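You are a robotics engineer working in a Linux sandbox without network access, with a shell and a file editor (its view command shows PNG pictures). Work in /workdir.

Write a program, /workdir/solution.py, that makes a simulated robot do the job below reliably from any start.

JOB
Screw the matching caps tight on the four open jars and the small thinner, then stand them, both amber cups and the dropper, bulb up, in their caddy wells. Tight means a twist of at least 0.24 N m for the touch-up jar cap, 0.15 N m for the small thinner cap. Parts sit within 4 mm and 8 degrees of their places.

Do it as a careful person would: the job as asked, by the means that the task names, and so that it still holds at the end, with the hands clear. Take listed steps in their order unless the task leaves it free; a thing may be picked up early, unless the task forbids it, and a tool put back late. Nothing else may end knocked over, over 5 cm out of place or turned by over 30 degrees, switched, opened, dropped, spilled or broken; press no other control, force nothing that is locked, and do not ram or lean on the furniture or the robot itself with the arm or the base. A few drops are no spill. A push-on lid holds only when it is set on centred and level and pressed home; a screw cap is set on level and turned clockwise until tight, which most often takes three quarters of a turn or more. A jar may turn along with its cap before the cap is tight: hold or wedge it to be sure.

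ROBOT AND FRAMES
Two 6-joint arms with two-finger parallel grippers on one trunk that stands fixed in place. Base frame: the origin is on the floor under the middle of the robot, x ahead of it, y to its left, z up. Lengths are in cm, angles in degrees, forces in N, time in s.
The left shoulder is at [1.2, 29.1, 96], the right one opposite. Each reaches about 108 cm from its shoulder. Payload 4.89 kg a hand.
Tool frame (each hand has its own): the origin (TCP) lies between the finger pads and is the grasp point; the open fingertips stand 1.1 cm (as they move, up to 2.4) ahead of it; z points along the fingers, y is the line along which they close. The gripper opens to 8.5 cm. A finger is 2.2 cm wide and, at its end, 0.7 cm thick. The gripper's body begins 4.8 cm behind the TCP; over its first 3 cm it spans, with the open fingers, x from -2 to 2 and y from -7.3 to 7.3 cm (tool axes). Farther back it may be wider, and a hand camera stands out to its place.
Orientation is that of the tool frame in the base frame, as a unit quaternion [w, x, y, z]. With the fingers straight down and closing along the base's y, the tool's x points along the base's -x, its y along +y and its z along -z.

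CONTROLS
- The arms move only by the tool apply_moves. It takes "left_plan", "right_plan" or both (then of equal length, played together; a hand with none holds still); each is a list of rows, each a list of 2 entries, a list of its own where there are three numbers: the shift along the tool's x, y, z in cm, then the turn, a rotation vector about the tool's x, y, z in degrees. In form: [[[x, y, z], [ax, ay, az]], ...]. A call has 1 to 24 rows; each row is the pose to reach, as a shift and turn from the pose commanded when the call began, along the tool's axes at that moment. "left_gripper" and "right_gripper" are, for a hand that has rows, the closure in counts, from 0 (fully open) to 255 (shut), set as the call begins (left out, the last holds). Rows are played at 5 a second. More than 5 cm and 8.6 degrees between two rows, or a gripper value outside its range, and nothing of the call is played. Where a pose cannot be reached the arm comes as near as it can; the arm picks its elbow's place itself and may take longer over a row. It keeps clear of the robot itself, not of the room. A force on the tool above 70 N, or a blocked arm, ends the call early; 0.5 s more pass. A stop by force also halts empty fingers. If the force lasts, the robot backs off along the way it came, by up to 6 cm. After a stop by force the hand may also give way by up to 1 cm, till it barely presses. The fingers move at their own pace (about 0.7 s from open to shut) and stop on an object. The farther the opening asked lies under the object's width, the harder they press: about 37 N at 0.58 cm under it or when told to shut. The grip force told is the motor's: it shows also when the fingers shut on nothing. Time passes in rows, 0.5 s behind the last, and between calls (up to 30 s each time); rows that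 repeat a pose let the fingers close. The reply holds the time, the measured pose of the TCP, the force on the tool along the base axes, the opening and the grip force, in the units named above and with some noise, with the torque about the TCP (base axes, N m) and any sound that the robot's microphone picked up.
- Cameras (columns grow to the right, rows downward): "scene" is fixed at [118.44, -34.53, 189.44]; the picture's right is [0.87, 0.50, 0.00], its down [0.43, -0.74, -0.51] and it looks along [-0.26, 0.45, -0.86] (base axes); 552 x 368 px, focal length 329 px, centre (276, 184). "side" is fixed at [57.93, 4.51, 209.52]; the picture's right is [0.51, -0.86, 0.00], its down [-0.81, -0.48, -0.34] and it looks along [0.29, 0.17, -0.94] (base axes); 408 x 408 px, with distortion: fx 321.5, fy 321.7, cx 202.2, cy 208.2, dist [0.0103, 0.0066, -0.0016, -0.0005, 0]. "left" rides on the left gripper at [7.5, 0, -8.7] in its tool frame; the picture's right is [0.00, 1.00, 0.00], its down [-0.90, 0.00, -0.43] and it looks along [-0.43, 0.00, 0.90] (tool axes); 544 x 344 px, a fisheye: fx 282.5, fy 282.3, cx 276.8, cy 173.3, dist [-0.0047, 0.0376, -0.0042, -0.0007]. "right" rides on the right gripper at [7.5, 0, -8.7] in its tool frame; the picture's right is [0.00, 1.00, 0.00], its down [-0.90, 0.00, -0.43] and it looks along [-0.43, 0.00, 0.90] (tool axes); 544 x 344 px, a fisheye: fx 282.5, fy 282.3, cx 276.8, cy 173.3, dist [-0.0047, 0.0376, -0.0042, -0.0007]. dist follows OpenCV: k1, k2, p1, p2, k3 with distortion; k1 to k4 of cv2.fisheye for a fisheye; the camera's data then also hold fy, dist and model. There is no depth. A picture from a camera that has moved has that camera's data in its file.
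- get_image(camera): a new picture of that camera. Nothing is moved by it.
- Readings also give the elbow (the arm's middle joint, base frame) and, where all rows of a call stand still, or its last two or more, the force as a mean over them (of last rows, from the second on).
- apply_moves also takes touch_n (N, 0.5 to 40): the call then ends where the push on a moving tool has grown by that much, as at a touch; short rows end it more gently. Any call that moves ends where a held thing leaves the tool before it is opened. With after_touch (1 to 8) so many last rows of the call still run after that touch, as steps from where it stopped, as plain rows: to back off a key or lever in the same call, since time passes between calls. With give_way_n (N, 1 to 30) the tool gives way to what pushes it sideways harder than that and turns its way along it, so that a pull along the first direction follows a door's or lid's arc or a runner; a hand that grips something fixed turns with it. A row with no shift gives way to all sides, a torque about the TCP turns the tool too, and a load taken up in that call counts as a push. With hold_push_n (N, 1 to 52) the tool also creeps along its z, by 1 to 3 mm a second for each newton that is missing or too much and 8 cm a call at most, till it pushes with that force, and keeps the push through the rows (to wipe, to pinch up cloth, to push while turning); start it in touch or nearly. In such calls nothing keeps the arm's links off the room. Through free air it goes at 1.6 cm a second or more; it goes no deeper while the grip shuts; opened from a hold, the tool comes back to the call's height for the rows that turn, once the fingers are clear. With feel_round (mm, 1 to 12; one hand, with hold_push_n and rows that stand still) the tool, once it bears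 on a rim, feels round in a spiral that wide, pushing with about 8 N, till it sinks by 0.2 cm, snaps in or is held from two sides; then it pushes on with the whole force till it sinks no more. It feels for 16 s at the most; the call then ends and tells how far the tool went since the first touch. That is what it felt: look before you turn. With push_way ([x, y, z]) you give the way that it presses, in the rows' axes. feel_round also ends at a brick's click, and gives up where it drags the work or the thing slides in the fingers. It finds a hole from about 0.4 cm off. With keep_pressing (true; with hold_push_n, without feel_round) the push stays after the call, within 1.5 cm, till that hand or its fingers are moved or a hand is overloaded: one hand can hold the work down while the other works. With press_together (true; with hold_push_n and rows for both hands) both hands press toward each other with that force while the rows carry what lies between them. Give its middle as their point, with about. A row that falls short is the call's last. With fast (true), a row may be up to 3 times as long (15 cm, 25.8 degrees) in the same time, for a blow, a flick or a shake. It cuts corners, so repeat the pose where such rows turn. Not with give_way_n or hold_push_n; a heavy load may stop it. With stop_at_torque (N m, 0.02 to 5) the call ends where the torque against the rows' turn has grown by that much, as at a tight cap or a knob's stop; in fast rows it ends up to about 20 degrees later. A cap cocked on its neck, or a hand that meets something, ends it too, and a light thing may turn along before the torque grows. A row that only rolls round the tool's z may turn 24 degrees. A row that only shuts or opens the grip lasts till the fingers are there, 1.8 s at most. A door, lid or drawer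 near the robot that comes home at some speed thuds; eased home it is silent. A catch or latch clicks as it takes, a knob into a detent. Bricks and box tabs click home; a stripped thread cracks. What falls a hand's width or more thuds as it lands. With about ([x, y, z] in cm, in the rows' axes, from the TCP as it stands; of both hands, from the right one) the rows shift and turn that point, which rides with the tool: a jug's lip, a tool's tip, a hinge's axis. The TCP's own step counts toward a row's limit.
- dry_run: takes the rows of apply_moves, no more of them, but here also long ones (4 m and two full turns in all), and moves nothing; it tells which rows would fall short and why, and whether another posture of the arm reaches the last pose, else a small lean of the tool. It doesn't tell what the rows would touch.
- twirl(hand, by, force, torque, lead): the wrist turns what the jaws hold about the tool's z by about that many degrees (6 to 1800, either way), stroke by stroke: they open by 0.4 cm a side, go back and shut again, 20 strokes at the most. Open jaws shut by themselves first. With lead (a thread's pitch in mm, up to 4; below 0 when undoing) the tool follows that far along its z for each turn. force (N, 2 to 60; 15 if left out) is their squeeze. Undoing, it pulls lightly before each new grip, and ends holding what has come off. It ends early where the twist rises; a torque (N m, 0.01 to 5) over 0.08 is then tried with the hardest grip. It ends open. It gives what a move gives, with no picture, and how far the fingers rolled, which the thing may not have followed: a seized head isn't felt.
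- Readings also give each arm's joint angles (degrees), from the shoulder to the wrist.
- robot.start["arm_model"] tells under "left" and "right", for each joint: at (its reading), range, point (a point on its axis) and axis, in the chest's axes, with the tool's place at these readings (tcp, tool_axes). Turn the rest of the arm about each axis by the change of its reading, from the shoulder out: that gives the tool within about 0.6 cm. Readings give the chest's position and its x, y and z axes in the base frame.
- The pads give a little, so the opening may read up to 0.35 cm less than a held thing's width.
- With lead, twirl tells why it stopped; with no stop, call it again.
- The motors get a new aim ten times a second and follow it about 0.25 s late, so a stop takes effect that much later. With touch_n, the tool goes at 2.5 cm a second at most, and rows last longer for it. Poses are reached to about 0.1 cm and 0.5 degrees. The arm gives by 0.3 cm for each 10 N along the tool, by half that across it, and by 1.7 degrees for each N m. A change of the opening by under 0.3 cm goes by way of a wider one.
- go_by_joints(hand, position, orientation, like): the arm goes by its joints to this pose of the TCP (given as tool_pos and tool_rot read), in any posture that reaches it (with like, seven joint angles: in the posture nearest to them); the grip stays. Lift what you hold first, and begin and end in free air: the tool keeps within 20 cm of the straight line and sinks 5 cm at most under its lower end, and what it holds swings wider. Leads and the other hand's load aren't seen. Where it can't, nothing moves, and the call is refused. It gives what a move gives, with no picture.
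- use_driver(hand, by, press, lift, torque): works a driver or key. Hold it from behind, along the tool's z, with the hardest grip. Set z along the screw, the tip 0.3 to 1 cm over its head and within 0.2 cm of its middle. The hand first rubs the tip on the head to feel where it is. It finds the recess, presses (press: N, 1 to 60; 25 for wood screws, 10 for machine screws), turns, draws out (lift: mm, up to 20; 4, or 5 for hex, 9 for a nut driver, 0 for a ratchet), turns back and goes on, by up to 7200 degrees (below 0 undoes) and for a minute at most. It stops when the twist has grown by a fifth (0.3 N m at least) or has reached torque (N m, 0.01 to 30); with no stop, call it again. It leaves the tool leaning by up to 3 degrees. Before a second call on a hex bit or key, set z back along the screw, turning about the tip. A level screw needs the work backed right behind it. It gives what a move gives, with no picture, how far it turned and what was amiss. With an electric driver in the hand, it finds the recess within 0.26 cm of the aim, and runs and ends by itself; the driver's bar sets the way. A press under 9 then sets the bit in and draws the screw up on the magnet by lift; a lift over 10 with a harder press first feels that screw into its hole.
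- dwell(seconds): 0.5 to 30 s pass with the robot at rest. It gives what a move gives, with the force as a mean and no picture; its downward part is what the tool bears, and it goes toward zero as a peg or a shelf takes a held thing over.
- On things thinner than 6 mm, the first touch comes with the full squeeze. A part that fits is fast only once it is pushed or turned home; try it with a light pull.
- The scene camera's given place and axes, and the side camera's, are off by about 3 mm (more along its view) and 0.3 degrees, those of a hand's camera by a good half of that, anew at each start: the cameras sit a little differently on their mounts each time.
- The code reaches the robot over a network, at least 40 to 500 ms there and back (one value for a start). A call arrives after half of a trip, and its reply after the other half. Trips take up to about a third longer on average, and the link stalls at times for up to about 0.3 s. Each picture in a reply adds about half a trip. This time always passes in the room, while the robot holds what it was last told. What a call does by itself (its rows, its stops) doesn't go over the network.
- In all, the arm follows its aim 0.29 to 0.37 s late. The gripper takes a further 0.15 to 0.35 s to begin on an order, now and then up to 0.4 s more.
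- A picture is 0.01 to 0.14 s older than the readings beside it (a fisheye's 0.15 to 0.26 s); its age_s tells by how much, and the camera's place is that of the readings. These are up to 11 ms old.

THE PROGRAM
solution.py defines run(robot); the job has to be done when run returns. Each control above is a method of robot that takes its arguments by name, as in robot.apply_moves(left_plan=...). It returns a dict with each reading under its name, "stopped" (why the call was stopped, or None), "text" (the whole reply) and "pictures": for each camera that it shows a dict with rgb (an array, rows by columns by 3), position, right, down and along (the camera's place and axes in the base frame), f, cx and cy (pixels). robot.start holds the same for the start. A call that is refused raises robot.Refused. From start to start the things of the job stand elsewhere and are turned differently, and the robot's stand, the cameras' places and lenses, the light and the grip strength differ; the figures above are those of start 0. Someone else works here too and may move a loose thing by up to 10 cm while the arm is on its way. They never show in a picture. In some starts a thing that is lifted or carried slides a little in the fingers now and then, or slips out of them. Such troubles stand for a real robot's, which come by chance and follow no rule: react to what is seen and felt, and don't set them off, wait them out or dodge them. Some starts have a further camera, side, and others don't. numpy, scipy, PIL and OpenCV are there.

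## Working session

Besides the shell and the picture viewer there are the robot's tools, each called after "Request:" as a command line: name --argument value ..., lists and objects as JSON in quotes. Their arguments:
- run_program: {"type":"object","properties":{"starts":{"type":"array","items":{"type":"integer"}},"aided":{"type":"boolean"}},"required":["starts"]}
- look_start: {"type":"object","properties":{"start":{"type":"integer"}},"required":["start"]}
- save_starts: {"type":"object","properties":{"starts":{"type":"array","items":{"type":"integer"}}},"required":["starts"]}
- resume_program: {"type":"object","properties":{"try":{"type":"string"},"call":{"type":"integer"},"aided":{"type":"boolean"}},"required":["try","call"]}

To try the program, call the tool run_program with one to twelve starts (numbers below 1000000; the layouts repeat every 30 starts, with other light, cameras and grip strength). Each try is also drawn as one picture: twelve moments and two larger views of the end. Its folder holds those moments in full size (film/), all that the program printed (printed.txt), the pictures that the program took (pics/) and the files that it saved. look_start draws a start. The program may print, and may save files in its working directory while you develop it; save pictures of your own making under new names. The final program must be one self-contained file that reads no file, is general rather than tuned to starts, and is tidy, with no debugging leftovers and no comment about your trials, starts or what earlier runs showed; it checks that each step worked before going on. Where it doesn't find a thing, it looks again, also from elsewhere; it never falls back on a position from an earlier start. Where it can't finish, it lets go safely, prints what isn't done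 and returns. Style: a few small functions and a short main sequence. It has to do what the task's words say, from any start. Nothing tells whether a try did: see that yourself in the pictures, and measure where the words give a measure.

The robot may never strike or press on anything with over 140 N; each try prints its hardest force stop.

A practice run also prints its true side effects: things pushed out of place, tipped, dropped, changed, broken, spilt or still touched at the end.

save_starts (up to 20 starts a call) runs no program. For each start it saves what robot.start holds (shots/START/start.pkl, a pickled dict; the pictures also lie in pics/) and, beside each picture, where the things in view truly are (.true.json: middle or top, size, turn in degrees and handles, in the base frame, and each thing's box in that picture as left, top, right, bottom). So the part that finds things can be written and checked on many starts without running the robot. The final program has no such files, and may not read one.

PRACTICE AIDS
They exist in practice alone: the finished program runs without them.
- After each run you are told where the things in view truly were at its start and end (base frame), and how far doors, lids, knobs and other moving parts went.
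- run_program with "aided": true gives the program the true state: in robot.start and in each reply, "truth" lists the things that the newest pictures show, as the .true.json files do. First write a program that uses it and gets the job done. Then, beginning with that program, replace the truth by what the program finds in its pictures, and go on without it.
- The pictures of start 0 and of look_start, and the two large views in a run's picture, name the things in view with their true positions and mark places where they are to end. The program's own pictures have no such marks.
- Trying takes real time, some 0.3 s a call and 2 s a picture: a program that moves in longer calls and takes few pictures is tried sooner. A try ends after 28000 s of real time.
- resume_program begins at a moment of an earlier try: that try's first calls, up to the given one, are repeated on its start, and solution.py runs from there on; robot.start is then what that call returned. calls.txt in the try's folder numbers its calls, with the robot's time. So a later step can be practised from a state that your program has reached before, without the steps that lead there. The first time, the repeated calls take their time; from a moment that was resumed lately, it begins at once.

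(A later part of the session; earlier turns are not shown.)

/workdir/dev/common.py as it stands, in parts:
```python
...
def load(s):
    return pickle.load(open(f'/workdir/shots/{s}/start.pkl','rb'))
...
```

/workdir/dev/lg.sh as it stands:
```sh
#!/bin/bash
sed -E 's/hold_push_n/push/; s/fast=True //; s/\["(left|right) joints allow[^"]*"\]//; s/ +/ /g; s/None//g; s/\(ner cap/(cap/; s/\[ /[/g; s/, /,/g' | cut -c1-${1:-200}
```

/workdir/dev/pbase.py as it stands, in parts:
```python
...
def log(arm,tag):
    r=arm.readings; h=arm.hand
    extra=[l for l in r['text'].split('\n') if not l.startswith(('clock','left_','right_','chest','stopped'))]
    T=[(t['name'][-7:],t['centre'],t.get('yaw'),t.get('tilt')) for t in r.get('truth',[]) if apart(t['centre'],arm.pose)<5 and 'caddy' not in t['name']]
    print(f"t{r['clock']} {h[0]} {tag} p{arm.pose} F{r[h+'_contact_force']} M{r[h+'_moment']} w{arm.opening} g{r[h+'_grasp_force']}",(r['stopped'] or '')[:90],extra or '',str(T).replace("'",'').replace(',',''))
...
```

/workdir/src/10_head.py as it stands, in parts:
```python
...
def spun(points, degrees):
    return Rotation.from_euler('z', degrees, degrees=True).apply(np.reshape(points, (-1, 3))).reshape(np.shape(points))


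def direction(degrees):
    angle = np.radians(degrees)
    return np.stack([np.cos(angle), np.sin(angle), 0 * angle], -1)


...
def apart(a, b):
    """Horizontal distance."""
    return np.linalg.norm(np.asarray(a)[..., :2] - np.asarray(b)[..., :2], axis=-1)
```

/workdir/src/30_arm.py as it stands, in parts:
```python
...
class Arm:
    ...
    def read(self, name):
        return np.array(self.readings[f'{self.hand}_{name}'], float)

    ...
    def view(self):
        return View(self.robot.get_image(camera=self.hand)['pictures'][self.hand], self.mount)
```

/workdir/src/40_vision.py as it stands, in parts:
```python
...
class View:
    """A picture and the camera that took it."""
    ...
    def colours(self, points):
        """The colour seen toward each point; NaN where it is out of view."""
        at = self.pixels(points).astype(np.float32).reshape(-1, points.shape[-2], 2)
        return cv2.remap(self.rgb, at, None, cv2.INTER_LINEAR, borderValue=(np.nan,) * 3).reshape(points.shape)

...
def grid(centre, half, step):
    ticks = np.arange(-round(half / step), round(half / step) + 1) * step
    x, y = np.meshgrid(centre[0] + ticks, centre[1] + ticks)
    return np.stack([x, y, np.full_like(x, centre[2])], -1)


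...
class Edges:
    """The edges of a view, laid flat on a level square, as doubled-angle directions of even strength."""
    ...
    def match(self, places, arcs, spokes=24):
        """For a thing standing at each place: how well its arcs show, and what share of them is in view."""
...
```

```bash
cd /workdir && cat dev/mont.py dev/vis0.py dev/mkdata.py | head -80; python3 - <<'E'
import pickle,glob,numpy as np,cv2
fs=sorted(glob.glob('runs/009_start11/shot_*survey.pkl'))
ims=[pickle.load(open(f,'rb'))['pic']['rgb'][:210] for f in fs]
rows=[np.hstack(ims[i:i+3]+[np.zeros_like(ims[0])]*(3-len(ims[i:i+3]))) for i in range(0,14,3)]
cv2.imwrite('pics/sv11.png',np.vstack(rows)[...,::-1])
E
```

```text
import sys,cv2,numpy as np
out=sys.argv[1]; cols=int(sys.argv[2]); sc=float(sys.argv[3]); fs=sys.argv[4:]
ims=[]
for f in fs:
    im=cv2.imread(f); im=cv2.resize(im,None,fx=sc,fy=sc,interpolation=cv2.INTER_CUBIC if sc>1 else cv2.INTER_AREA)
    cv2.putText(im,f.split('/')[-1][:-4],(3,14),0,0.45,(0,255,255),1); ims.append(im)
H=max(i.shape[0] for i in ims);W=max(i.shape[1] for i in ims)
ims=[cv2.copyMakeBorder(i,0,H-i.shape[0],0,W-i.shape[1],0) for i in ims]
while len(ims)%cols: ims.append(ims[0]*0)
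cv2.imwrite(out,np.vstack([np.hstack(ims[i:i+cols]) for i in range(0,len(ims),cols)]))
import numpy as np, cv2
from scipy.spatial.transform import Rotation
from scipy.optimize import least_squares
FINGER_ROW=198
class View:
    def __init__(self, picture, mount=np.zeros(6)):
        self.picture = picture
        self.rgb = cv2.GaussianBlur(picture['rgb'].astype(np.float32), (0, 0), 0.6)
        if picture.get('model') == 'fisheye':
            self.rgb = self.rgb[:FINGER_ROW]
        self.set_mount(mount)
    def set_mount(self, mount):
        axes = np.array([self.picture[k] for k in ('right', 'down', 'along')], float).T
        self.origin = np.array(self.picture['position']) + axes @ mount[:3]
        self.axes = axes @ Rotation.from_rotvec(mount[3:], degrees=True).as_matrix()
    def pixels(self, points):
        p = self.picture
        x, y, z = np.moveaxis((points - self.origin) @ self.axes, -1, 0)
        r = np.hypot(x, y) + 1e-9
        if p.get('model') == 'fisheye':
            t = np.arctan2(r, z)
            gain = t * np.polyval([*p['dist'][::-1], 1], t * t) / r
        else:
            gain = 1 / np.maximum(z, 1e-3)
        return np.stack([p['f'] * gain * x + p['cx'], p.get('fy', p['f']) * gain * y + p['cy']], -1)
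    def colours(self, points):
        uv = self.pixels(points).astype(np.float32).reshape(-1, points.shape[-2], 2)
        return cv2.remap(self.rgb, uv, None, cv2.INTER_LINEAR, borderValue=(np.nan,) * 3).reshape(points.shape)
def grid(centre, half, step):
    ticks = np.arange(-round(half / step), round(half / step) + 1) * step
    x, y = np.meshgrid(centre[0] + ticks, centre[1] + ticks)
    return np.stack([x, y, np.full_like(x, centre[2])], -1)
EPS=0.03
class Edges:
    """edge directions of a view, laid flat on a level plane"""
    def __init__(self, view, centre, half, step, blur):
        self.eye=view.origin; self.step=step
        points = grid(centre, half, step); self.corner=points[0,0]
        rgb = view.colours(points)
        pixel = np.linalg.norm(points - view.origin, axis=-1) / view.picture['f']
        gx, gy = (cv2.Sobel(rgb, -1, *d) / (8 * step) for d in ((1, 0), (0, 1)))
        seen = np.isfinite(gx + gy).all(-1)
        light = cv2.blur(np.nan_to_num(rgb.mean(-1),nan=100), (round(1.5 / step) | 1,) * 2) + 20
        gain = (pixel / light) ** 2 * seen
        xx, yy, xy = (np.nan_to_num((a * b).mean(-1)) * gain for a, b in ((gx, gx), (gy, gy), (gx, gy)))
        strongest = cv2.dilate(xx + yy, np.ones((round(0.4 / step) | 1,) * 2))
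        f = np.dstack([xx - yy, 2 * xy]) / (strongest + EPS ** 2)[..., None]
        self.field = cv2.GaussianBlur(np.dstack([f, seen]).astype(np.float32), (0, 0), blur / step)
    def match(self, places, arcs, n=24):
        """How well the arcs of a thing standing at each of the places show, and how much of them is in view."""
        away = (places[..., :2] - self.eye[:2]).astype(np.float32)
        total = seen = weight = 0
        for a in np.arange(n) * 2 * np.pi / n:
            way = np.array([np.cos(a), np.sin(a)], np.float32)
            along = away @ way
            for radius, height, side in arcs:
                scale = (self.eye[2] - self.corner[2]) / (self.eye[2] - places[0, 0, 2] - height)
                at = ((away + np.float32(radius) * way) * scale + self.eye[:2] - self.corner[:2]) / self.step
                f = cv2.remap(self.field, at.astype(np.float32), None, cv2.INTER_LINEAR)
                shown = along * side >= 0
                total = total + shown * (f[..., 0] * np.cos(2 * a) + f[..., 1] * np.sin(2 * a))
                seen, weight = seen + shown * f[..., 2], weight + shown
        return total / weight, seen / weight
ARCS={'jar':[(1.68,3.0,0),(1.66,0.7,-1),(1.38,4.9,1)],'cap':[(1.63,1.7,0),(1.65,.1,-1)],'white cap':[(1.48,1.65,0),(1.48,.1,-1)],'cup':[(2.19,3.85,0),(1.56,.1,-1)],
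 'bottle':[(1.17,9.65,0),(2.16,.5,-1),(2.16,3.7,-1)]}
def on_plane(view,p,z): return view.origin+(p-view.origin)*(z-view.origin[2])/(p[2]-view.origin[2])
def peak(score,places):
    w=np.maximum(score-0.85*score.max(),0) if score.max()>0 else np.ones_like(score)
    n,lab=cv2.connectedComponents((w>0).astype(np.uint8)); w=w*(lab==lab.flat[score.argmax()])
    return (places*w[...,None]).sum((0,1))/w.sum(),score.max()
```

View /workdir/pics/sv11.png

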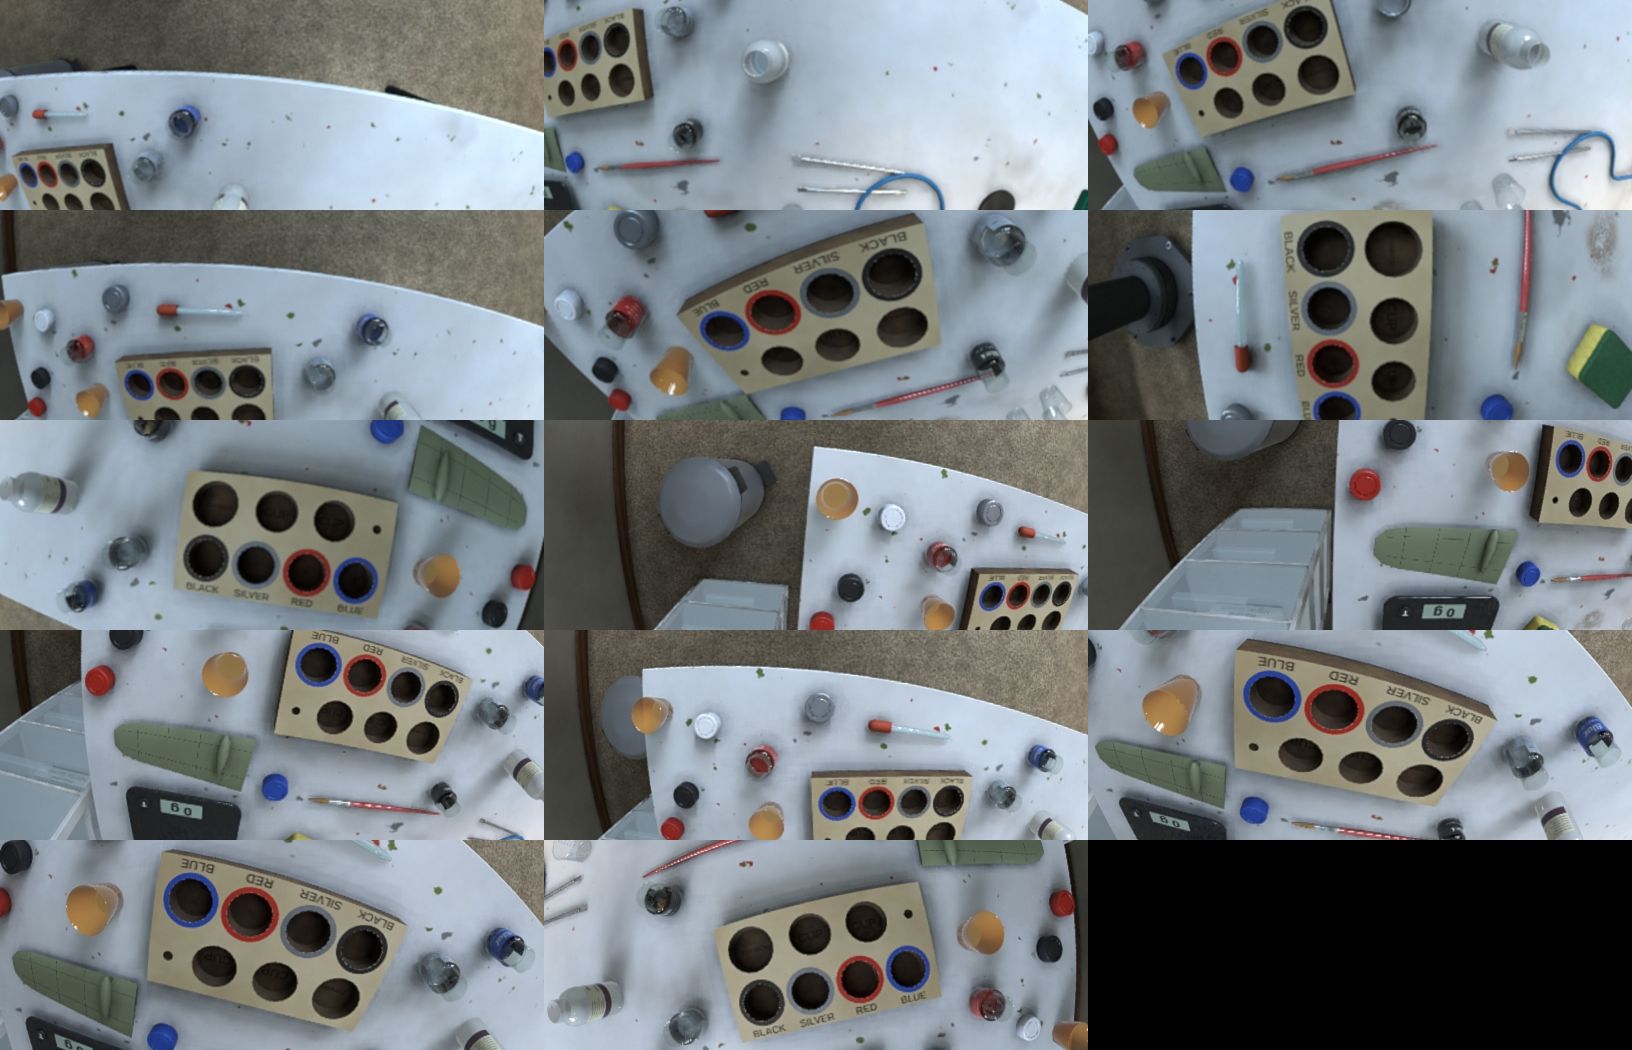

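```bash
cd /workdir && for s in 5 11 12 17; do echo == $s; grep -E -A2 'hold_push_n=8' runs/009_start$s/log.txt | grep -v '^--' | sed -E 's/ w[0-9.]+ g[0-9.]+//; s/\((jar|ner) cap[^)]*\)//' | dev/lg.sh 170 | grep -v ' n1 ' | paste - - - | cut -c1-260; done; for s in 5 8 10 11 12 14 15 17; do echo $s $(grep -E 'stop_at_torque' runs/009_start$s/log.txt | sed -E 's/.*p\[([^]]*)\].*stopped in row ([0-9]+).*/\1 row \2/') $(grep -A1 HANG runs/009_start$s/log.txt | tail -1 | sed -E 's/.*p\[([^]]*)\].*/\1/'); done
```

```text
== 5
t114.4 l push=8 n6 p[75.98 1.26 82.8 48.93 0.2 ] F[-3.0,1.2,7.9] M[0.06,0.05,0.04] [(-up jar [76.0 1.3 78.8] -116.0 0) ]	WELL SINK 0.09000000000000341 true [-0.38 -0.34 0.09]	LEVER [1.79 -0.3 0. ]
t118.2 l push=8 n6 p[75.83 1.29 82.79 49.44 0.06] F[-1.6,0.3,8.9] M[0.15,0.09,0.03] [(-up jar [75.9 1.4 78.8] -116.0 0) ]	WELL SINK 0.09999999999999432 true [-0.25 -0.34 0.1 ]	LEVER [0.1 1.43 0. ]
t122.0 l push=8 n6 p[75.78 1.03 81.91 48.93 -0.05] F[-1.7,-1.8,-0.5] M[-0.07,0.07,0.01] [(-up jar [75.8 1.1 77.9] -116.0 0) ]	WELL SINK 0.980000000000004 true [-0.19 -0.07 0.98]	LEVER [4.05 4.7 0. ]
t126.8 l push=8 n6 p[75.64 0.9 81.3 48.93 -0.35] F[0.0,-0.2,-0.6] M[0.04,0.01,0.05] [(-up jar [75.7 0.9 77.3] -116.0 0) ]	WELL SINK 1.5900000000000034 true [-0.03 0.1 1.59]	
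== 11
t128.8 l push=8 n6 p[86.29 15.24 86.48 60.93 -0.1 ] F[-0.4,0.3,-1.1] M[0.03,-0.03,0.01] [( bottle [86.3 15.2 80.2] 68.0 0) ]	WELL SINK 0.980000000000004 true [0.21 -0.28 0.98]	LEVER [7.4 -0.34 0. ]
t133.0 l push=8 n6 p[86.1 15.19 87.36 60.26 -0.14] F[-0.6,0.1,7.7] M[0.02,0.22,-0.01] [( bottle [86.1 15.2 81.2] 67.0 0) ]	WELL SINK 0.10000000000000853 true [0.43 -0.24 0.1 ]	LEVER [-1.94 0.13 0. ]
t137.2 l push=8 n6 p[86.22 15.16 86.97 60.26 0.41] F[-0.6,-0.9,9.1] M[0.09,0.1,0.0] [( bottle [86.3 15.2 80.8] 67.0 1) ]	WELL SINK 0.4900000000000091 true [0.23 -0.28 0.49]	LEVER [-0.4 2.02 0. ]
t141.5 l push=8 n6 p[86.3 15.06 85.9 60.77 -0.27] F[0.2,-0.3,-1.4] M[-0.01,-0.02,-0.06] [( bottle [86.3 15.0 79.7] 68.0 0) ]	WELL SINK 1.5600000000000023 true [0.17 -0.04 1.56]	
== 12
t143.7 l push=8 n6 p[76.62 25.37 82.31 66.74 0. ] F[-4.7,-1.3,6.8] M[-0.02,0.19,-0.02] [(-up jar [76.6 25.4 78.6] -120.0 0) ]	WELL SINK 0.3299999999999983 true [-0.17 -0.16 0.33]	LEVER [1.51 0.87 0. ]
t147.8 l push=8 n6 p[76.47 25.24 81.03 67.32 -0.03] F[0.4,0.4,-0.8] M[-0.01,0.0,0.01] [(-up jar [76.5 25.3 77.3] -119.0 0) ]	WELL SINK 1.6099999999999994 true [0. -0.04 1.61]	
== 17
t119.0 r push=8 n6 p[81.57 -9.17 80.54 84.32 0. ] F[-0.3,0.0,-0.7] M[-0.01,0.03,-0.01] [(-up jar [81.6 -9.3 77.4] -44.0 0) ]	WELL SINK 1.4500000000000028 true [-0.22 -0.07 1.45]	
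5 66.01 8.03 98.43 25.77 -0.45 row 15 65.91 8.11 98.28 131.69 0.01
8 66.07 7.95 98.39 27.07 0.05 row 15 65.88 8.03 98.12 131.23 -0.05
10 65.89 8.06 98.83 131.33 0.31
11 65.87 8.05 99.85 25.43 -0.36 row 15 65.77 7.98 99.96 130.97 -0.05
12 65.82 8.16 97.89 28.71 -0.19 row 14 65.79 8.17 97.96 131.23 -0.05
14 65.86 7.95 97.45 131.33 0.15
15 65.97 8.02 99.61 29.44 0.42 row 14 66.03 7.98 99.68 131.43 0.41
17 65.96 -8.16 97.15 168.07 0.34
```

```bash
cd /workdir && cat > dev/sv.py <<'E'
import pickle,glob,sys,time,numpy as np,cv2
np.set_printoptions(suppress=True,linewidth=200,precision=2)
def lib(*extra):
    import types
    m=types.ModuleType('S'); src=''.join(open(f).read() for f in sorted(glob.glob('/workdir/src/*.py'))+list(extra)); open('/tmp/S.py','w').write(src); exec(compile(src,'/tmp/S.py','exec'),m.__dict__); return m
def label(T):
    out={}; cnt={}
    for t in T:
        n=t['name']; k=cnt[n]=cnt.get(n,-1)+1
        col=('black','silver','red','blue')
        name={'touch-up jar':lambda:col[k]+' jar','touch-up jar cap':lambda:col[k]+' cap','small thinner bottle':lambda:'thinner','small thinner cap':lambda:'thinner cap',
              'amber measuring cup':lambda:('first cup','second cup')[k],'paint dropper':lambda:'dropper','paint caddy':lambda:'caddy'}.get(n,lambda:n+str(k))()
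        out[name]=t
    return out
def surveys(S,pat='009'):
    for d in sorted(glob.glob(f'/workdir/runs/{pat}_start*')):
        caddy,mounts=pickle.load(open(d+'/cal.pkl','rb')); st=pickle.load(open(d+'/start.pkl','rb'))
        sh=[pickle.load(open(f,'rb')) for f in sorted(glob.glob(d+'/shot_*survey.pkl'))]
        yield d.split('/')[-1],caddy,[S.View(s['pic'],mounts[s['cam']]) for s in sh],label(st['truth']),mounts
E
cat > dev/det0.py <<'E'
import sys; sys.path.insert(0,'dev')
from sv import *
S=lib()
shapes={'jar':S.JAR,'cap':S.JAR_CAP,'tcap':S.BOTTLE_CAP,'bottle':S.BOTTLE,'cup':S.CUP,'capped':S.CAPPED_JAR,'cbottle':S.CAPPED_BOTTLE}
def maps(views,centre,half,step=0.2):
    places=S.grid(centre,half,step); out={k:np.zeros((2,)+places.shape[:2],np.float32) for k in shapes}
    for v in views:
        e=S.Edges(v,centre+S.UP*3,half+8,0.14,0.13)
        w=(25/np.linalg.norm(places-v.eye,axis=-1))**3
        for k,s in shapes.items():
            sc,seen=e.match(places,s.arcs,16); out[k]+=np.array([sc,seen])*w*seen**2
    return places,{k:o[0]/(o[1]+0.15) for k,o in out.items()},out['jar'][1]
R={}
for name,caddy,views,T,_ in surveys(S):
    t0=time.time(); places,M,W=maps(views,np.r_[caddy[:2],caddy[2]-2.4],48); R[name]=(places.astype(np.float32),M,W); print(name,time.time()-t0,flush=True)
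pickle.dump(R,open('dev/maps.pkl','wb'))
E
timeout 570 python3 dev/det0.py
```

```text
009_start10 14.709647178649902
009_start11 14.669969320297241
009_start12 14.49875545501709
009_start14 14.739338397979736
009_start15 14.628035068511963
009_start16 14.369006156921387
009_start17 15.00489616394043
009_start2 14.203117609024048
009_start4 13.776873588562012
009_start5 12.834707498550415
009_start7 14.119914770126343
009_start8 14.909367561340332
```

```bash
cd /workdir && cat > dev/det1.py <<'E'
import sys; sys.path.insert(0,'dev')
from sv import *
S=lib(); R=pickle.load(open('dev/maps.pkl','rb'))
kind=lambda n:'tcap' if n=='thinner cap' else 'bottle' if n=='thinner' else n.split()[-1]
rows={}
for name,caddy,views,T,_ in surveys(S):
    places,M,W=R[name]; free=np.ones(W.shape,bool)
    rel=S.spun(places-caddy[:3],-caddy[3]); free&=~(np.abs(rel[...,:2])<S.CADDY_HALF+1).all(-1)
    for n,t in T.items():
        if kind(n) in M and 'spare' not in n:
            d=S.apart(places,t['centre']); free&=d>3; near=d<.5; k=kind(n)
            p=places[near][M[k][near].argmax()]
            rows.setdefault(n if 'cup' not in n else 'cup',[]).append([M[j][d<1.5].max() for j in M]+[S.apart(p,t['centre']),W[near].mean()])
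    print(name,{k:(round(float(M[k][free].max()),2),*np.round(rel[free][M[k][free].argmax()][:2]).astype(int).tolist()) for k in list(M)[:5]})
print(list(M))
for n,r in rows.items():
    r=np.array(r); print(f'{n:12}',r.min(0),r.max(0))
E
python3 dev/det1.py
```

```text
009_start10 {'jar': (0.13, 24, -3), 'cap': (0.18, -11, -4), 'tcap': (0.21, -11, -4), 'bottle': (0.1, 24, -3), 'cup': (0.16, 24, -3)}
009_start11 {'jar': (0.13, 26, 0), 'cap': (0.17, -11, -2), 'tcap': (0.2, -11, -2), 'bottle': (0.1, 5, -37), 'cup': (0.14, 24, 28)}
009_start12 {'jar': (0.12, 26, 3), 'cap': (0.16, 23, -21), 'tcap': (0.21, 23, -21), 'bottle': (0.11, 12, -13), 'cup': (0.12, 12, -16)}
009_start14 {'jar': (0.14, 25, -6), 'cap': (0.19, 34, 2), 'tcap': (0.21, 17, -28), 'bottle': (0.13, 22, -1), 'cup': (0.16, 23, -9)}
009_start15 {'jar': (0.13, 24, 4), 'cap': (0.17, -11, -5), 'tcap': (0.19, 22, -20), 'bottle': (0.12, -13, -17), 'cup': (0.16, 17, 31)}
009_start16 {'jar': (0.14, 31, 19), 'cap': (0.16, 32, 19), 'tcap': (0.2, 26, -17), 'bottle': (0.11, 0, -25), 'cup': (0.19, 17, 33)}
009_start17 {'jar': (0.12, 25, -1), 'cap': (0.16, -10, -4), 'tcap': (0.21, -10, -4), 'bottle': (0.12, -13, -20), 'cup': (0.15, 26, -1)}
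009_start2 {'jar': (0.14, 22, 4), 'cap': (0.16, -13, -7), 'tcap': (0.21, 21, -16), 'bottle': (0.1, 3, -41), 'cup': (0.2, 12, 31)}
009_start4 {'jar': (0.12, 17, 30), 'cap': (0.18, 23, -21), 'tcap': (0.22, 23, -21), 'bottle': (0.11, 11, -14), 'cup': (0.18, 17, 30)}
009_start5 {'jar': (0.14, 26, -1), 'cap': (0.15, 12, -13), 'tcap': (0.16, -9, -4), 'bottle': (0.1, 26, -1), 'cup': (0.16, 26, -1)}
009_start7 {'jar': (0.1, -15, -38), 'cap': (0.16, -10, -2), 'tcap': (0.18, -10, -2), 'bottle': (0.09, 4, -34), 'cup': (0.15, 21, 32)}
009_start8 {'jar': (0.12, 24, -3), 'cap': (0.16, -11, -2), 'tcap': (0.2, -11, -2), 'bottle': (0.12, -10, -25), 'cup': (0.13, 25, -3)}
['jar', 'cap', 'tcap', 'bottle', 'cup', 'capped', 'cbottle']
black jar    [0.26 0.2  0.23 0.1  0.15 0.12 0.11 0.05 1.05] [0.32 0.26 0.28 0.18 0.2  0.17 0.17 0.27 4.79]
silver jar   [0.21 0.14 0.14 0.08 0.12 0.09 0.08 0.07 1.07] [0.29 0.19 0.19 0.13 0.18 0.18 0.13 0.32 3.99]
red jar      [0.25 0.19 0.18 0.09 0.14 0.12 0.09 0.03 0.98] [0.34 0.26 0.28 0.15 0.19 0.18 0.16 0.3  3.42]
blue jar     [0.24 0.2  0.22 0.11 0.14 0.13 0.11 0.03 0.64] [0.31 0.24 0.29 0.15 0.2  0.25 0.15 0.3  3.42]
thinner      [0.08 0.09 0.08 0.19 0.12 0.08 0.11 0.01 0.55] [0.12 0.14 0.15 0.26 0.17 0.12 0.2  0.18 4.05]
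cup          [0.14 0.18 0.18 0.11 0.35 0.12 0.09 0.   0.71] [0.22 0.25 0.25 0.24 0.43 0.24 0.23 0.31 3.98]
black cap    [0.09 0.37 0.31 0.07 0.15 0.1  0.06 0.01 0.69] [0.25 0.42 0.39 0.2  0.21 0.25 0.18 0.28 4.68]
silver cap   [0.12 0.27 0.25 0.08 0.1  0.09 0.07 0.01 0.79] [0.16 0.33 0.3  0.12 0.15 0.18 0.12 0.31 2.47]
red cap      [0.13 0.4  0.36 0.08 0.16 0.12 0.08 0.04 1.06] [0.21 0.46 0.43 0.14 0.23 0.19 0.14 0.28 2.36]
blue cap     [0.12 0.38 0.33 0.09 0.17 0.11 0.09 0.01 0.67] [0.26 0.47 0.39 0.16 0.21 0.24 0.15 0.24 5.02]
thinner cap  [0.08 0.23 0.28 0.07 0.09 0.09 0.06 0.04 0.74] [0.15 0.28 0.33 0.15 0.15 0.16 0.13 0.3  4.19]
```

```bash
cd /workdir && cat > dev/det2.py <<'E'
import sys; sys.path.insert(0,'dev')
from sv import *
S=lib()
def tint(views,place,h,r=1.1):
    ring=S.direction(np.arange(0,360,15.)); out=[];ws=[]
    for v in views:
        inner=v.colours(place+S.UP*h+np.vstack([ring*r*k for k in (.4,.7,1)])); outer=v.colours(place+np.vstack([ring*k for k in (3.5,5)]))
        outer=outer[np.isfinite(outer[:,0])]
        if np.isfinite(inner).all() and len(outer)>16:
            white=outer[np.argsort(outer.sum(1))[-12:]].mean(0)
            out.append(np.median(inner,0)/white); ws.append(np.linalg.norm(place-v.eye)**-3)
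    return np.average(out,0,ws),np.array(out)[np.argsort(ws)[::-1][:3]]
rows={};single={}
for name,caddy,views,T,_ in surveys(S):
    for n,t in T.items():
        if n.split()[-1] in('jar','cap','cup','thinner'):
            p=np.r_[t['centre'][:2],74]; h={'cap':1.7,'jar':2,'cup':1.5,'thinner':5}[n.split()[-1]]
            c,s=tint(views,p,h); rows.setdefault(n,[]).append(c); single.setdefault(n,[]).extend(s)
for n,r in rows.items():
    r=np.array(r); s=np.array(single[n]); print(f'{n:12}',r.mean(0),r.min(0),r.max(0),'single',s.min(0),s.max(0))
E
python3 dev/det2.py
```

```text
black jar    [0.22 0.22 0.21] [0.2  0.2  0.18] [0.27 0.26 0.24] single [0.15 0.16 0.13] [0.44 0.38 0.3 ]
silver jar   [0.51 0.54 0.54] [0.46 0.48 0.47] [0.62 0.65 0.66] single [0.41 0.43 0.44] [0.71 0.74 0.75]
red jar      [0.5  0.24 0.23] [0.45 0.2  0.18] [0.54 0.35 0.33] single [0.37 0.1  0.08] [0.63 0.29 0.28]
blue jar     [0.24 0.27 0.35] [0.21 0.23 0.3 ] [0.27 0.31 0.41] single [0.17 0.19 0.25] [0.33 0.36 0.42]
thinner      [0.86 0.87 0.85] [0.73 0.73 0.7 ] [0.95 0.96 0.94] single [0.6  0.6  0.56] [1.12 1.13 1.12]
first cup    [0.86 0.62 0.37] [0.78 0.55 0.34] [0.93 0.67 0.41] single [0.77 0.49 0.31] [0.97 0.7  0.44]
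second cup   [0.82 0.58 0.34] [0.76 0.56 0.33] [0.87 0.62 0.37] single [0.72 0.47 0.28] [0.95 0.68 0.41]
black cap    [0.2 0.2 0.2] [0.19 0.19 0.19] [0.23 0.23 0.23] single [0.17 0.17 0.17] [0.3  0.31 0.31]
silver cap   [0.52 0.53 0.54] [0.49 0.51 0.51] [0.54 0.55 0.58] single [0.46 0.47 0.47] [0.59 0.61 0.65]
red cap      [0.83 0.22 0.18] [0.8  0.2  0.16] [0.94 0.26 0.22] single [0.78 0.19 0.14] [0.96 0.32 0.28]
blue cap     [0.24 0.36 0.75] [0.23 0.36 0.74] [0.25 0.37 0.79] single [0.2  0.33 0.71] [0.28 0.38 0.8 ]
thinner cap  [1.09 1.09 1.09] [1.04 1.04 1.05] [1.13 1.13 1.15] single [1.01 1.02 1.03] [1.17 1.16 1.18]
```

```bash
cd /workdir && python3 - <<'E'
import sys; sys.path.insert(0,'dev')
from sv import *
S=lib(); ims=[]
for s in (11,12,16,2,5,7):
    d=f'runs/009_start{s}'; caddy,mounts=pickle.load(open(d+'/cal.pkl','rb')); T=label(pickle.load(open(d+'/start.pkl','rb'))['truth'])
    f=sorted(glob.glob(d+'/shot_*look.pkl'))[-1]; sh=pickle.load(open(f,'rb')); v=S.View(sh['pic'],mounts['right']); v.rgb=v.whole
    t=T['dropper']; P=S.spun(S.grid((0,0,0),7,.04)[115:235],t['yaw']+95)+np.r_[t['centre'][:2],74.55]
    a=np.nan_to_num(v.colours(P)).astype(np.uint8)
    col=[a]
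    for tag in ('heldDropper','dropperHover'):
        b=pickle.load(open(glob.glob(d+f'/shot_*{tag}.pkl')[0],'rb'))['pic']['rgb'][:240,100:451]; col.append(b)
    ims.append(np.vstack(col))
cv2.imwrite('pics/drop.png',np.vstack([np.hstack(ims[:3]),np.hstack(ims[3:])])[...,::-1])
E
```

```text
(no output)
```

View /workdir/pics/drop.png

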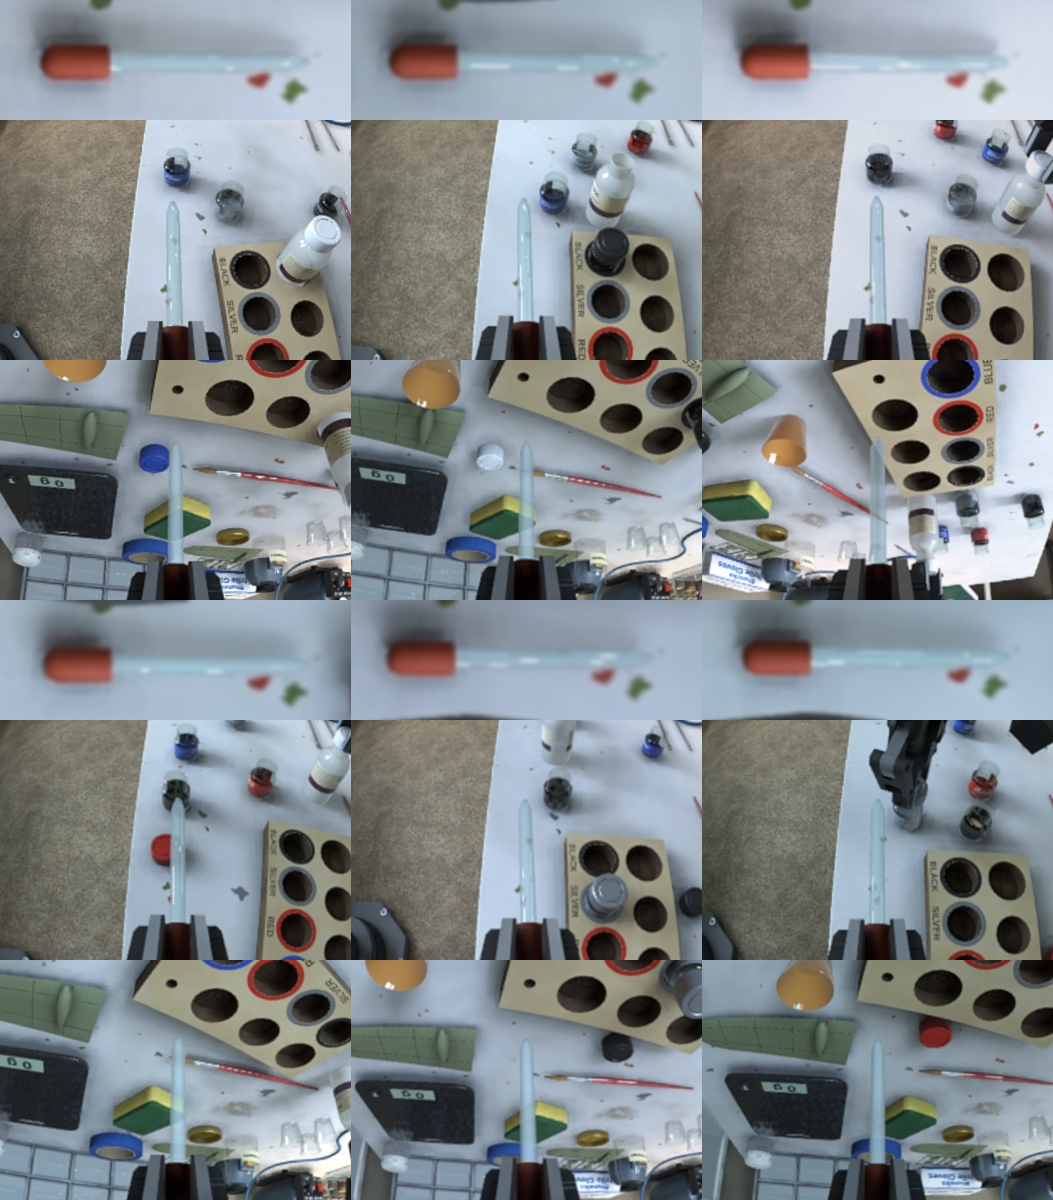

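```bash
cd /workdir && cat > dev/det3.py <<'E'
import sys; sys.path.insert(0,'dev')
from sv import *
S=lib()
def detail(rgb,step,sq):
    level=np.log(rgb+25); level=4*level-3*level.mean(-1,keepdims=True)
    d=level-cv2.GaussianBlur(level,(0,0),1.0/step)
    return (d/(sq+np.linalg.norm(d,axis=-1,keepdims=True))).astype(np.float32)
def drawing(step,sq):
    p=S.grid((0,0,0),6.5,step); p=p[np.abs(p[:,0,1])<1.7]; x,y=p[...,0],p[...,1]
    rgb=np.full(p.shape,170,np.float32)
    rgb[(np.abs(y)<np.clip((5.6-x)*.4,0,.42))&(x>-2.6)]=165,185,187
    rgb[(np.hypot(np.minimum(x+4.65,0),y)<.7)&(x<-2.6)]=160,62,45
    return detail(cv2.GaussianBlur(rgb,(0,0),.7),step,sq)
def spot(view,centre,half,step,sq,turns):
    D=drawing(step,sq); flat=S.grid((0,0,0),half+7,step); out=[]
    for turn in turns:
        pts=S.spun(flat,turn)+centre; seen=detail(np.nan_to_num(view.colours(pts),nan=150),step,sq)
        for flip in (1,-1):
            fit=cv2.matchTemplate(seen,D[::flip,::flip].copy(),cv2.TM_CCOEFF_NORMED); _,l,_,(c,r)=cv2.minMaxLoc(fit)
            out.append((l,*pts[r+len(D)//2,c+D.shape[1]//2][:2],(turn+90-90*flip)%360))
    return np.array(out)
for sq in (.1,.3,1):
  print('sq',sq)
  for name,caddy,views,T,_ in list(surveys(S))[:8]:
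    t=T['dropper']; c=np.r_[t['centre'][:2],74.55]; u=t['yaw']+95+1.3
    vs=sorted([v for v in views if np.isfinite(v.colours(c+np.array([-5.5,5.5])[:,None]*S.direction(u))).all()],key=lambda v:np.linalg.norm(v.eye-c))
    line=''
    for v in vs[:1]+vs[-1:]:
        o=spot(v,c,22,.2,sq,range(-90,90,6)); d=S.apart(o[:,1:3],c); da=np.abs((o[:,3]-u+180)%360-180)
        good=(d<1.5)&(da<15); b=o[good][o[good,0].argmax()] if good.any() else np.zeros(4); f=o[da>25][o[da>25,0].argmax()]
        line+=f' | n{len(vs)} true {b[0]:.2f} err {S.spun(np.r_[b[1:3]-c[:2],0],-u)[:2]} {(b[3]-u+180)%360-180:.0f} false {f[0]:.2f} d{S.apart(f[1:3],c):.0f}'
    print(name[9:],line)
E
python3 dev/det3.py
```

```text
sq 0.1
10  | n6 true 0.63 err [ 0.2 -0. ] -1 false 0.49 d23 | n6 true 0.65 err [ 0.4  -0.01] -1 false 0.46 d7
11  | n5 true 0.60 err [-0.4   0.01] -1 false 0.53 d8 | n5 true 0.62 err [ 0.4  -0.01] -1 false 0.52 d32
12  | n5 true 0.61 err [-0.2  0. ] -1 false 0.48 d8 | n5 true 0.65 err [ 0.4  -0.01] -1 false 0.46 d7
14  | n6 true 0.62 err [0.  0.2] -1 false 0.59 d8 | n6 true 0.71 err [-0.6   0.01] -1 false 0.53 d9
15  | n5 true 0.62 err [-0.2  0.2] -1 false 0.52 d8 | n5 true 0.68 err [-0.4   0.01] -1 false 0.47 d8
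16  | n5 true 0.61 err [ 0.2  -0.01] -4 false 0.60 d8 | n5 true 0.58 err [-0.6   0.04] -4 false 0.60 d25
17  | n5 true 0.64 err [0.  0.2] -1 false 0.57 d8 | n5 true 0.68 err [ 0.4  -0.01] -1 false 0.53 d8
2  | n5 true 0.55 err [-0.2  0. ] -1 false 0.55 d8 | n5 true 0.62 err [-0.4   0.01] -1 false 0.55 d8
sq 0.3
10  | n6 true 0.70 err [ 0.2 -0. ] -1 false 0.56 d2 | n6 true 0.72 err [ 0.4  -0.01] -1 false 0.53 d7
11  | n5 true 0.66 err [-0.4   0.21] -1 false 0.62 d8 | n5 true 0.69 err [ 0.4  -0.01] -1 false 0.58 d8
12  | n5 true 0.69 err [-0.2  0. ] -1 false 0.57 d8 | n5 true 0.71 err [ 0.4  -0.01] -1 false 0.57 d7
14  | n6 true 0.70 err [0.  0.2] -1 false 0.69 d8 | n6 true 0.76 err [-0.6   0.01] -1 false 0.65 d9
15  | n5 true 0.70 err [-0.2  0.2] -1 false 0.61 d8 | n5 true 0.74 err [-0.4   0.01] -1 false 0.56 d8
16  | n5 true 0.69 err [ 0.2  -0.01] -4 false 0.67 d8 | n5 true 0.65 err [-0.6   0.04] -4 false 0.66 d25
17  | n5 true 0.72 err [0.  0.2] -1 false 0.67 d8 | n5 true 0.74 err [ 0.4  -0.01] -1 false 0.64 d8
2  | n5 true 0.63 err [-0.22 -0.17] -7 false 0.63 d8 | n5 true 0.68 err [-0.4   0.01] -1 false 0.66 d8
sq 1
10  | n6 true 0.76 err [ 0.2 -0. ] -1 false 0.66 d2 | n6 true 0.77 err [ 0.4  -0.01] -1 false 0.61 d7
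11  | n5 true 0.73 err [-0.4   0.21] -1 false 0.71 d8 | n5 true 0.76 err [ 0.4  -0.01] -1 false 0.69 d8
12  | n5 true 0.76 err [-0.2  0. ] -1 false 0.68 d8 | n5 true 0.77 err [ 0.4  -0.01] -1 false 0.69 d8
14  | n6 true 0.77 err [-0.2  0.2] -1 false 0.78 d8 | n6 true 0.82 err [-0.6   0.01] -1 false 0.77 d9
15  | n5 true 0.78 err [-0.2  0.2] -1 false 0.71 d8 | n5 true 0.81 err [-0.4   0.01] -1 false 0.68 d8
16  | n5 true 0.75 err [ 0.2  -0.01] -4 false 0.75 d8 | n5 true 0.75 err [-0.61 -0.15] -4 false 0.72 d19
17  | n5 true 0.78 err [0.  0.2] -1 false 0.77 d8 | n5 true 0.79 err [ 0.4  -0.01] -1 false 0.74 d8
2  | n5 true 0.72 err [-0.22 -0.17] -7 false 0.72 d8 | n5 true 0.75 err [-0.4   0.01] -1 false 0.76 d8
```

```bash
cd /workdir && cat > dev/det4.py <<'E'
import sys; sys.path.insert(0,'dev')
from sv import *
S=lib()
def white(v):
    px=v.rgb[::3,::3].reshape(-1,3); o=np.argsort(px.min(1)); return px[o[int(.75*len(o)):int(.95*len(o))]].mean(0)
def overhead(views,places):
    tot=0;W=1e-9
    for v in views:
        c=v.colours(places)/white(v); w=np.isfinite(c[...,:1])*(25/np.linalg.norm(places-v.eye,axis=-1,keepdims=True))**3
        tot=tot+np.nan_to_num(c)*w; W=W+w
    return tot/W
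rows={}; ims=[]
ring=S.direction(np.arange(0,360,15.)); disc=np.vstack([ring*k for k in (.4,.75,1.1)])
for name,caddy,views,T,_ in surveys(S):
    for n,t in T.items():
        if n.split()[-1] in('jar','cap','cup','thinner'):
            p=np.r_[t['centre'][:2],74]; h={'cap':1.7,'jar':2,'cup':1.5,'thinner':5}[n.split()[-1]]
            near=sorted([v for v in views if np.isfinite(v.colours(p+S.UP*h+disc)).all()],key=lambda v:np.linalg.norm(v.eye-p))
            rows.setdefault(n,[]).append([np.median(overhead(vs,p+S.UP*h+disc),0) for vs in (views,near[:1],near[1:2])])
    P=S.spun(S.grid((0,0,0),48,.2)[:,110:400],caddy[3])+np.r_[caddy[:2],74.7]
    ims.append(np.clip(overhead(views,P)*220,0,255).astype(np.uint8)[::-1])
for n,r in rows.items():
    r=np.array(r); s=r[:,1:].reshape(-1,3); r=r[:,0]; print(f'{n:12}',r.mean(0),r.min(0),r.max(0),'single',s.min(0),s.max(0))
cv2.imwrite('pics/over.png',np.vstack([np.hstack(ims[:5]),np.hstack(ims[5:10])])[...,::-1])
E
python3 dev/det4.py
```

```text
black jar    [0.23 0.23 0.21] [0.19 0.19 0.18] [0.29 0.27 0.25] single [0.14 0.14 0.12] [0.3  0.3  0.29]
silver jar   [0.5  0.53 0.53] [0.46 0.49 0.49] [0.56 0.61 0.62] single [0.38 0.41 0.42] [0.61 0.67 0.69]
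red jar      [0.5  0.25 0.23] [0.46 0.2  0.18] [0.58 0.38 0.36] single [0.4  0.17 0.15] [0.59 0.3  0.29]
blue jar     [0.24 0.27 0.35] [0.21 0.24 0.3 ] [0.26 0.29 0.4 ] single [0.17 0.21 0.28] [0.33 0.33 0.42]
thinner      [0.83 0.84 0.82] [0.67 0.68 0.66] [0.95 0.96 0.93] single [0.62 0.64 0.64] [1.08 1.08 1.03]
first cup    [0.8  0.58 0.35] [0.75 0.55 0.33] [0.83 0.59 0.36] single [0.7  0.52 0.3 ] [0.88 0.63 0.38]
second cup   [0.8  0.58 0.35] [0.77 0.56 0.33] [0.83 0.6  0.36] single [0.7  0.52 0.3 ] [0.89 0.68 0.4 ]
black cap    [0.2 0.2 0.2] [0.18 0.19 0.18] [0.25 0.25 0.25] single [0.16 0.16 0.16] [0.34 0.35 0.36]
silver cap   [0.52 0.53 0.55] [0.48 0.5  0.51] [0.56 0.59 0.62] single [0.46 0.47 0.48] [0.62 0.65 0.69]
red cap      [0.82 0.23 0.19] [0.77 0.2  0.16] [0.87 0.32 0.29] single [0.72 0.18 0.13] [0.92 0.28 0.25]
blue cap     [0.23 0.36 0.75] [0.21 0.32 0.69] [0.26 0.38 0.79] single [0.2  0.32 0.68] [0.3  0.41 0.84]
thinner cap  [1.07 1.08 1.1 ] [1.01 1.02 1.04] [1.15 1.14 1.15] single [0.86 0.87 0.89] [1.19 1.2  1.21]
```

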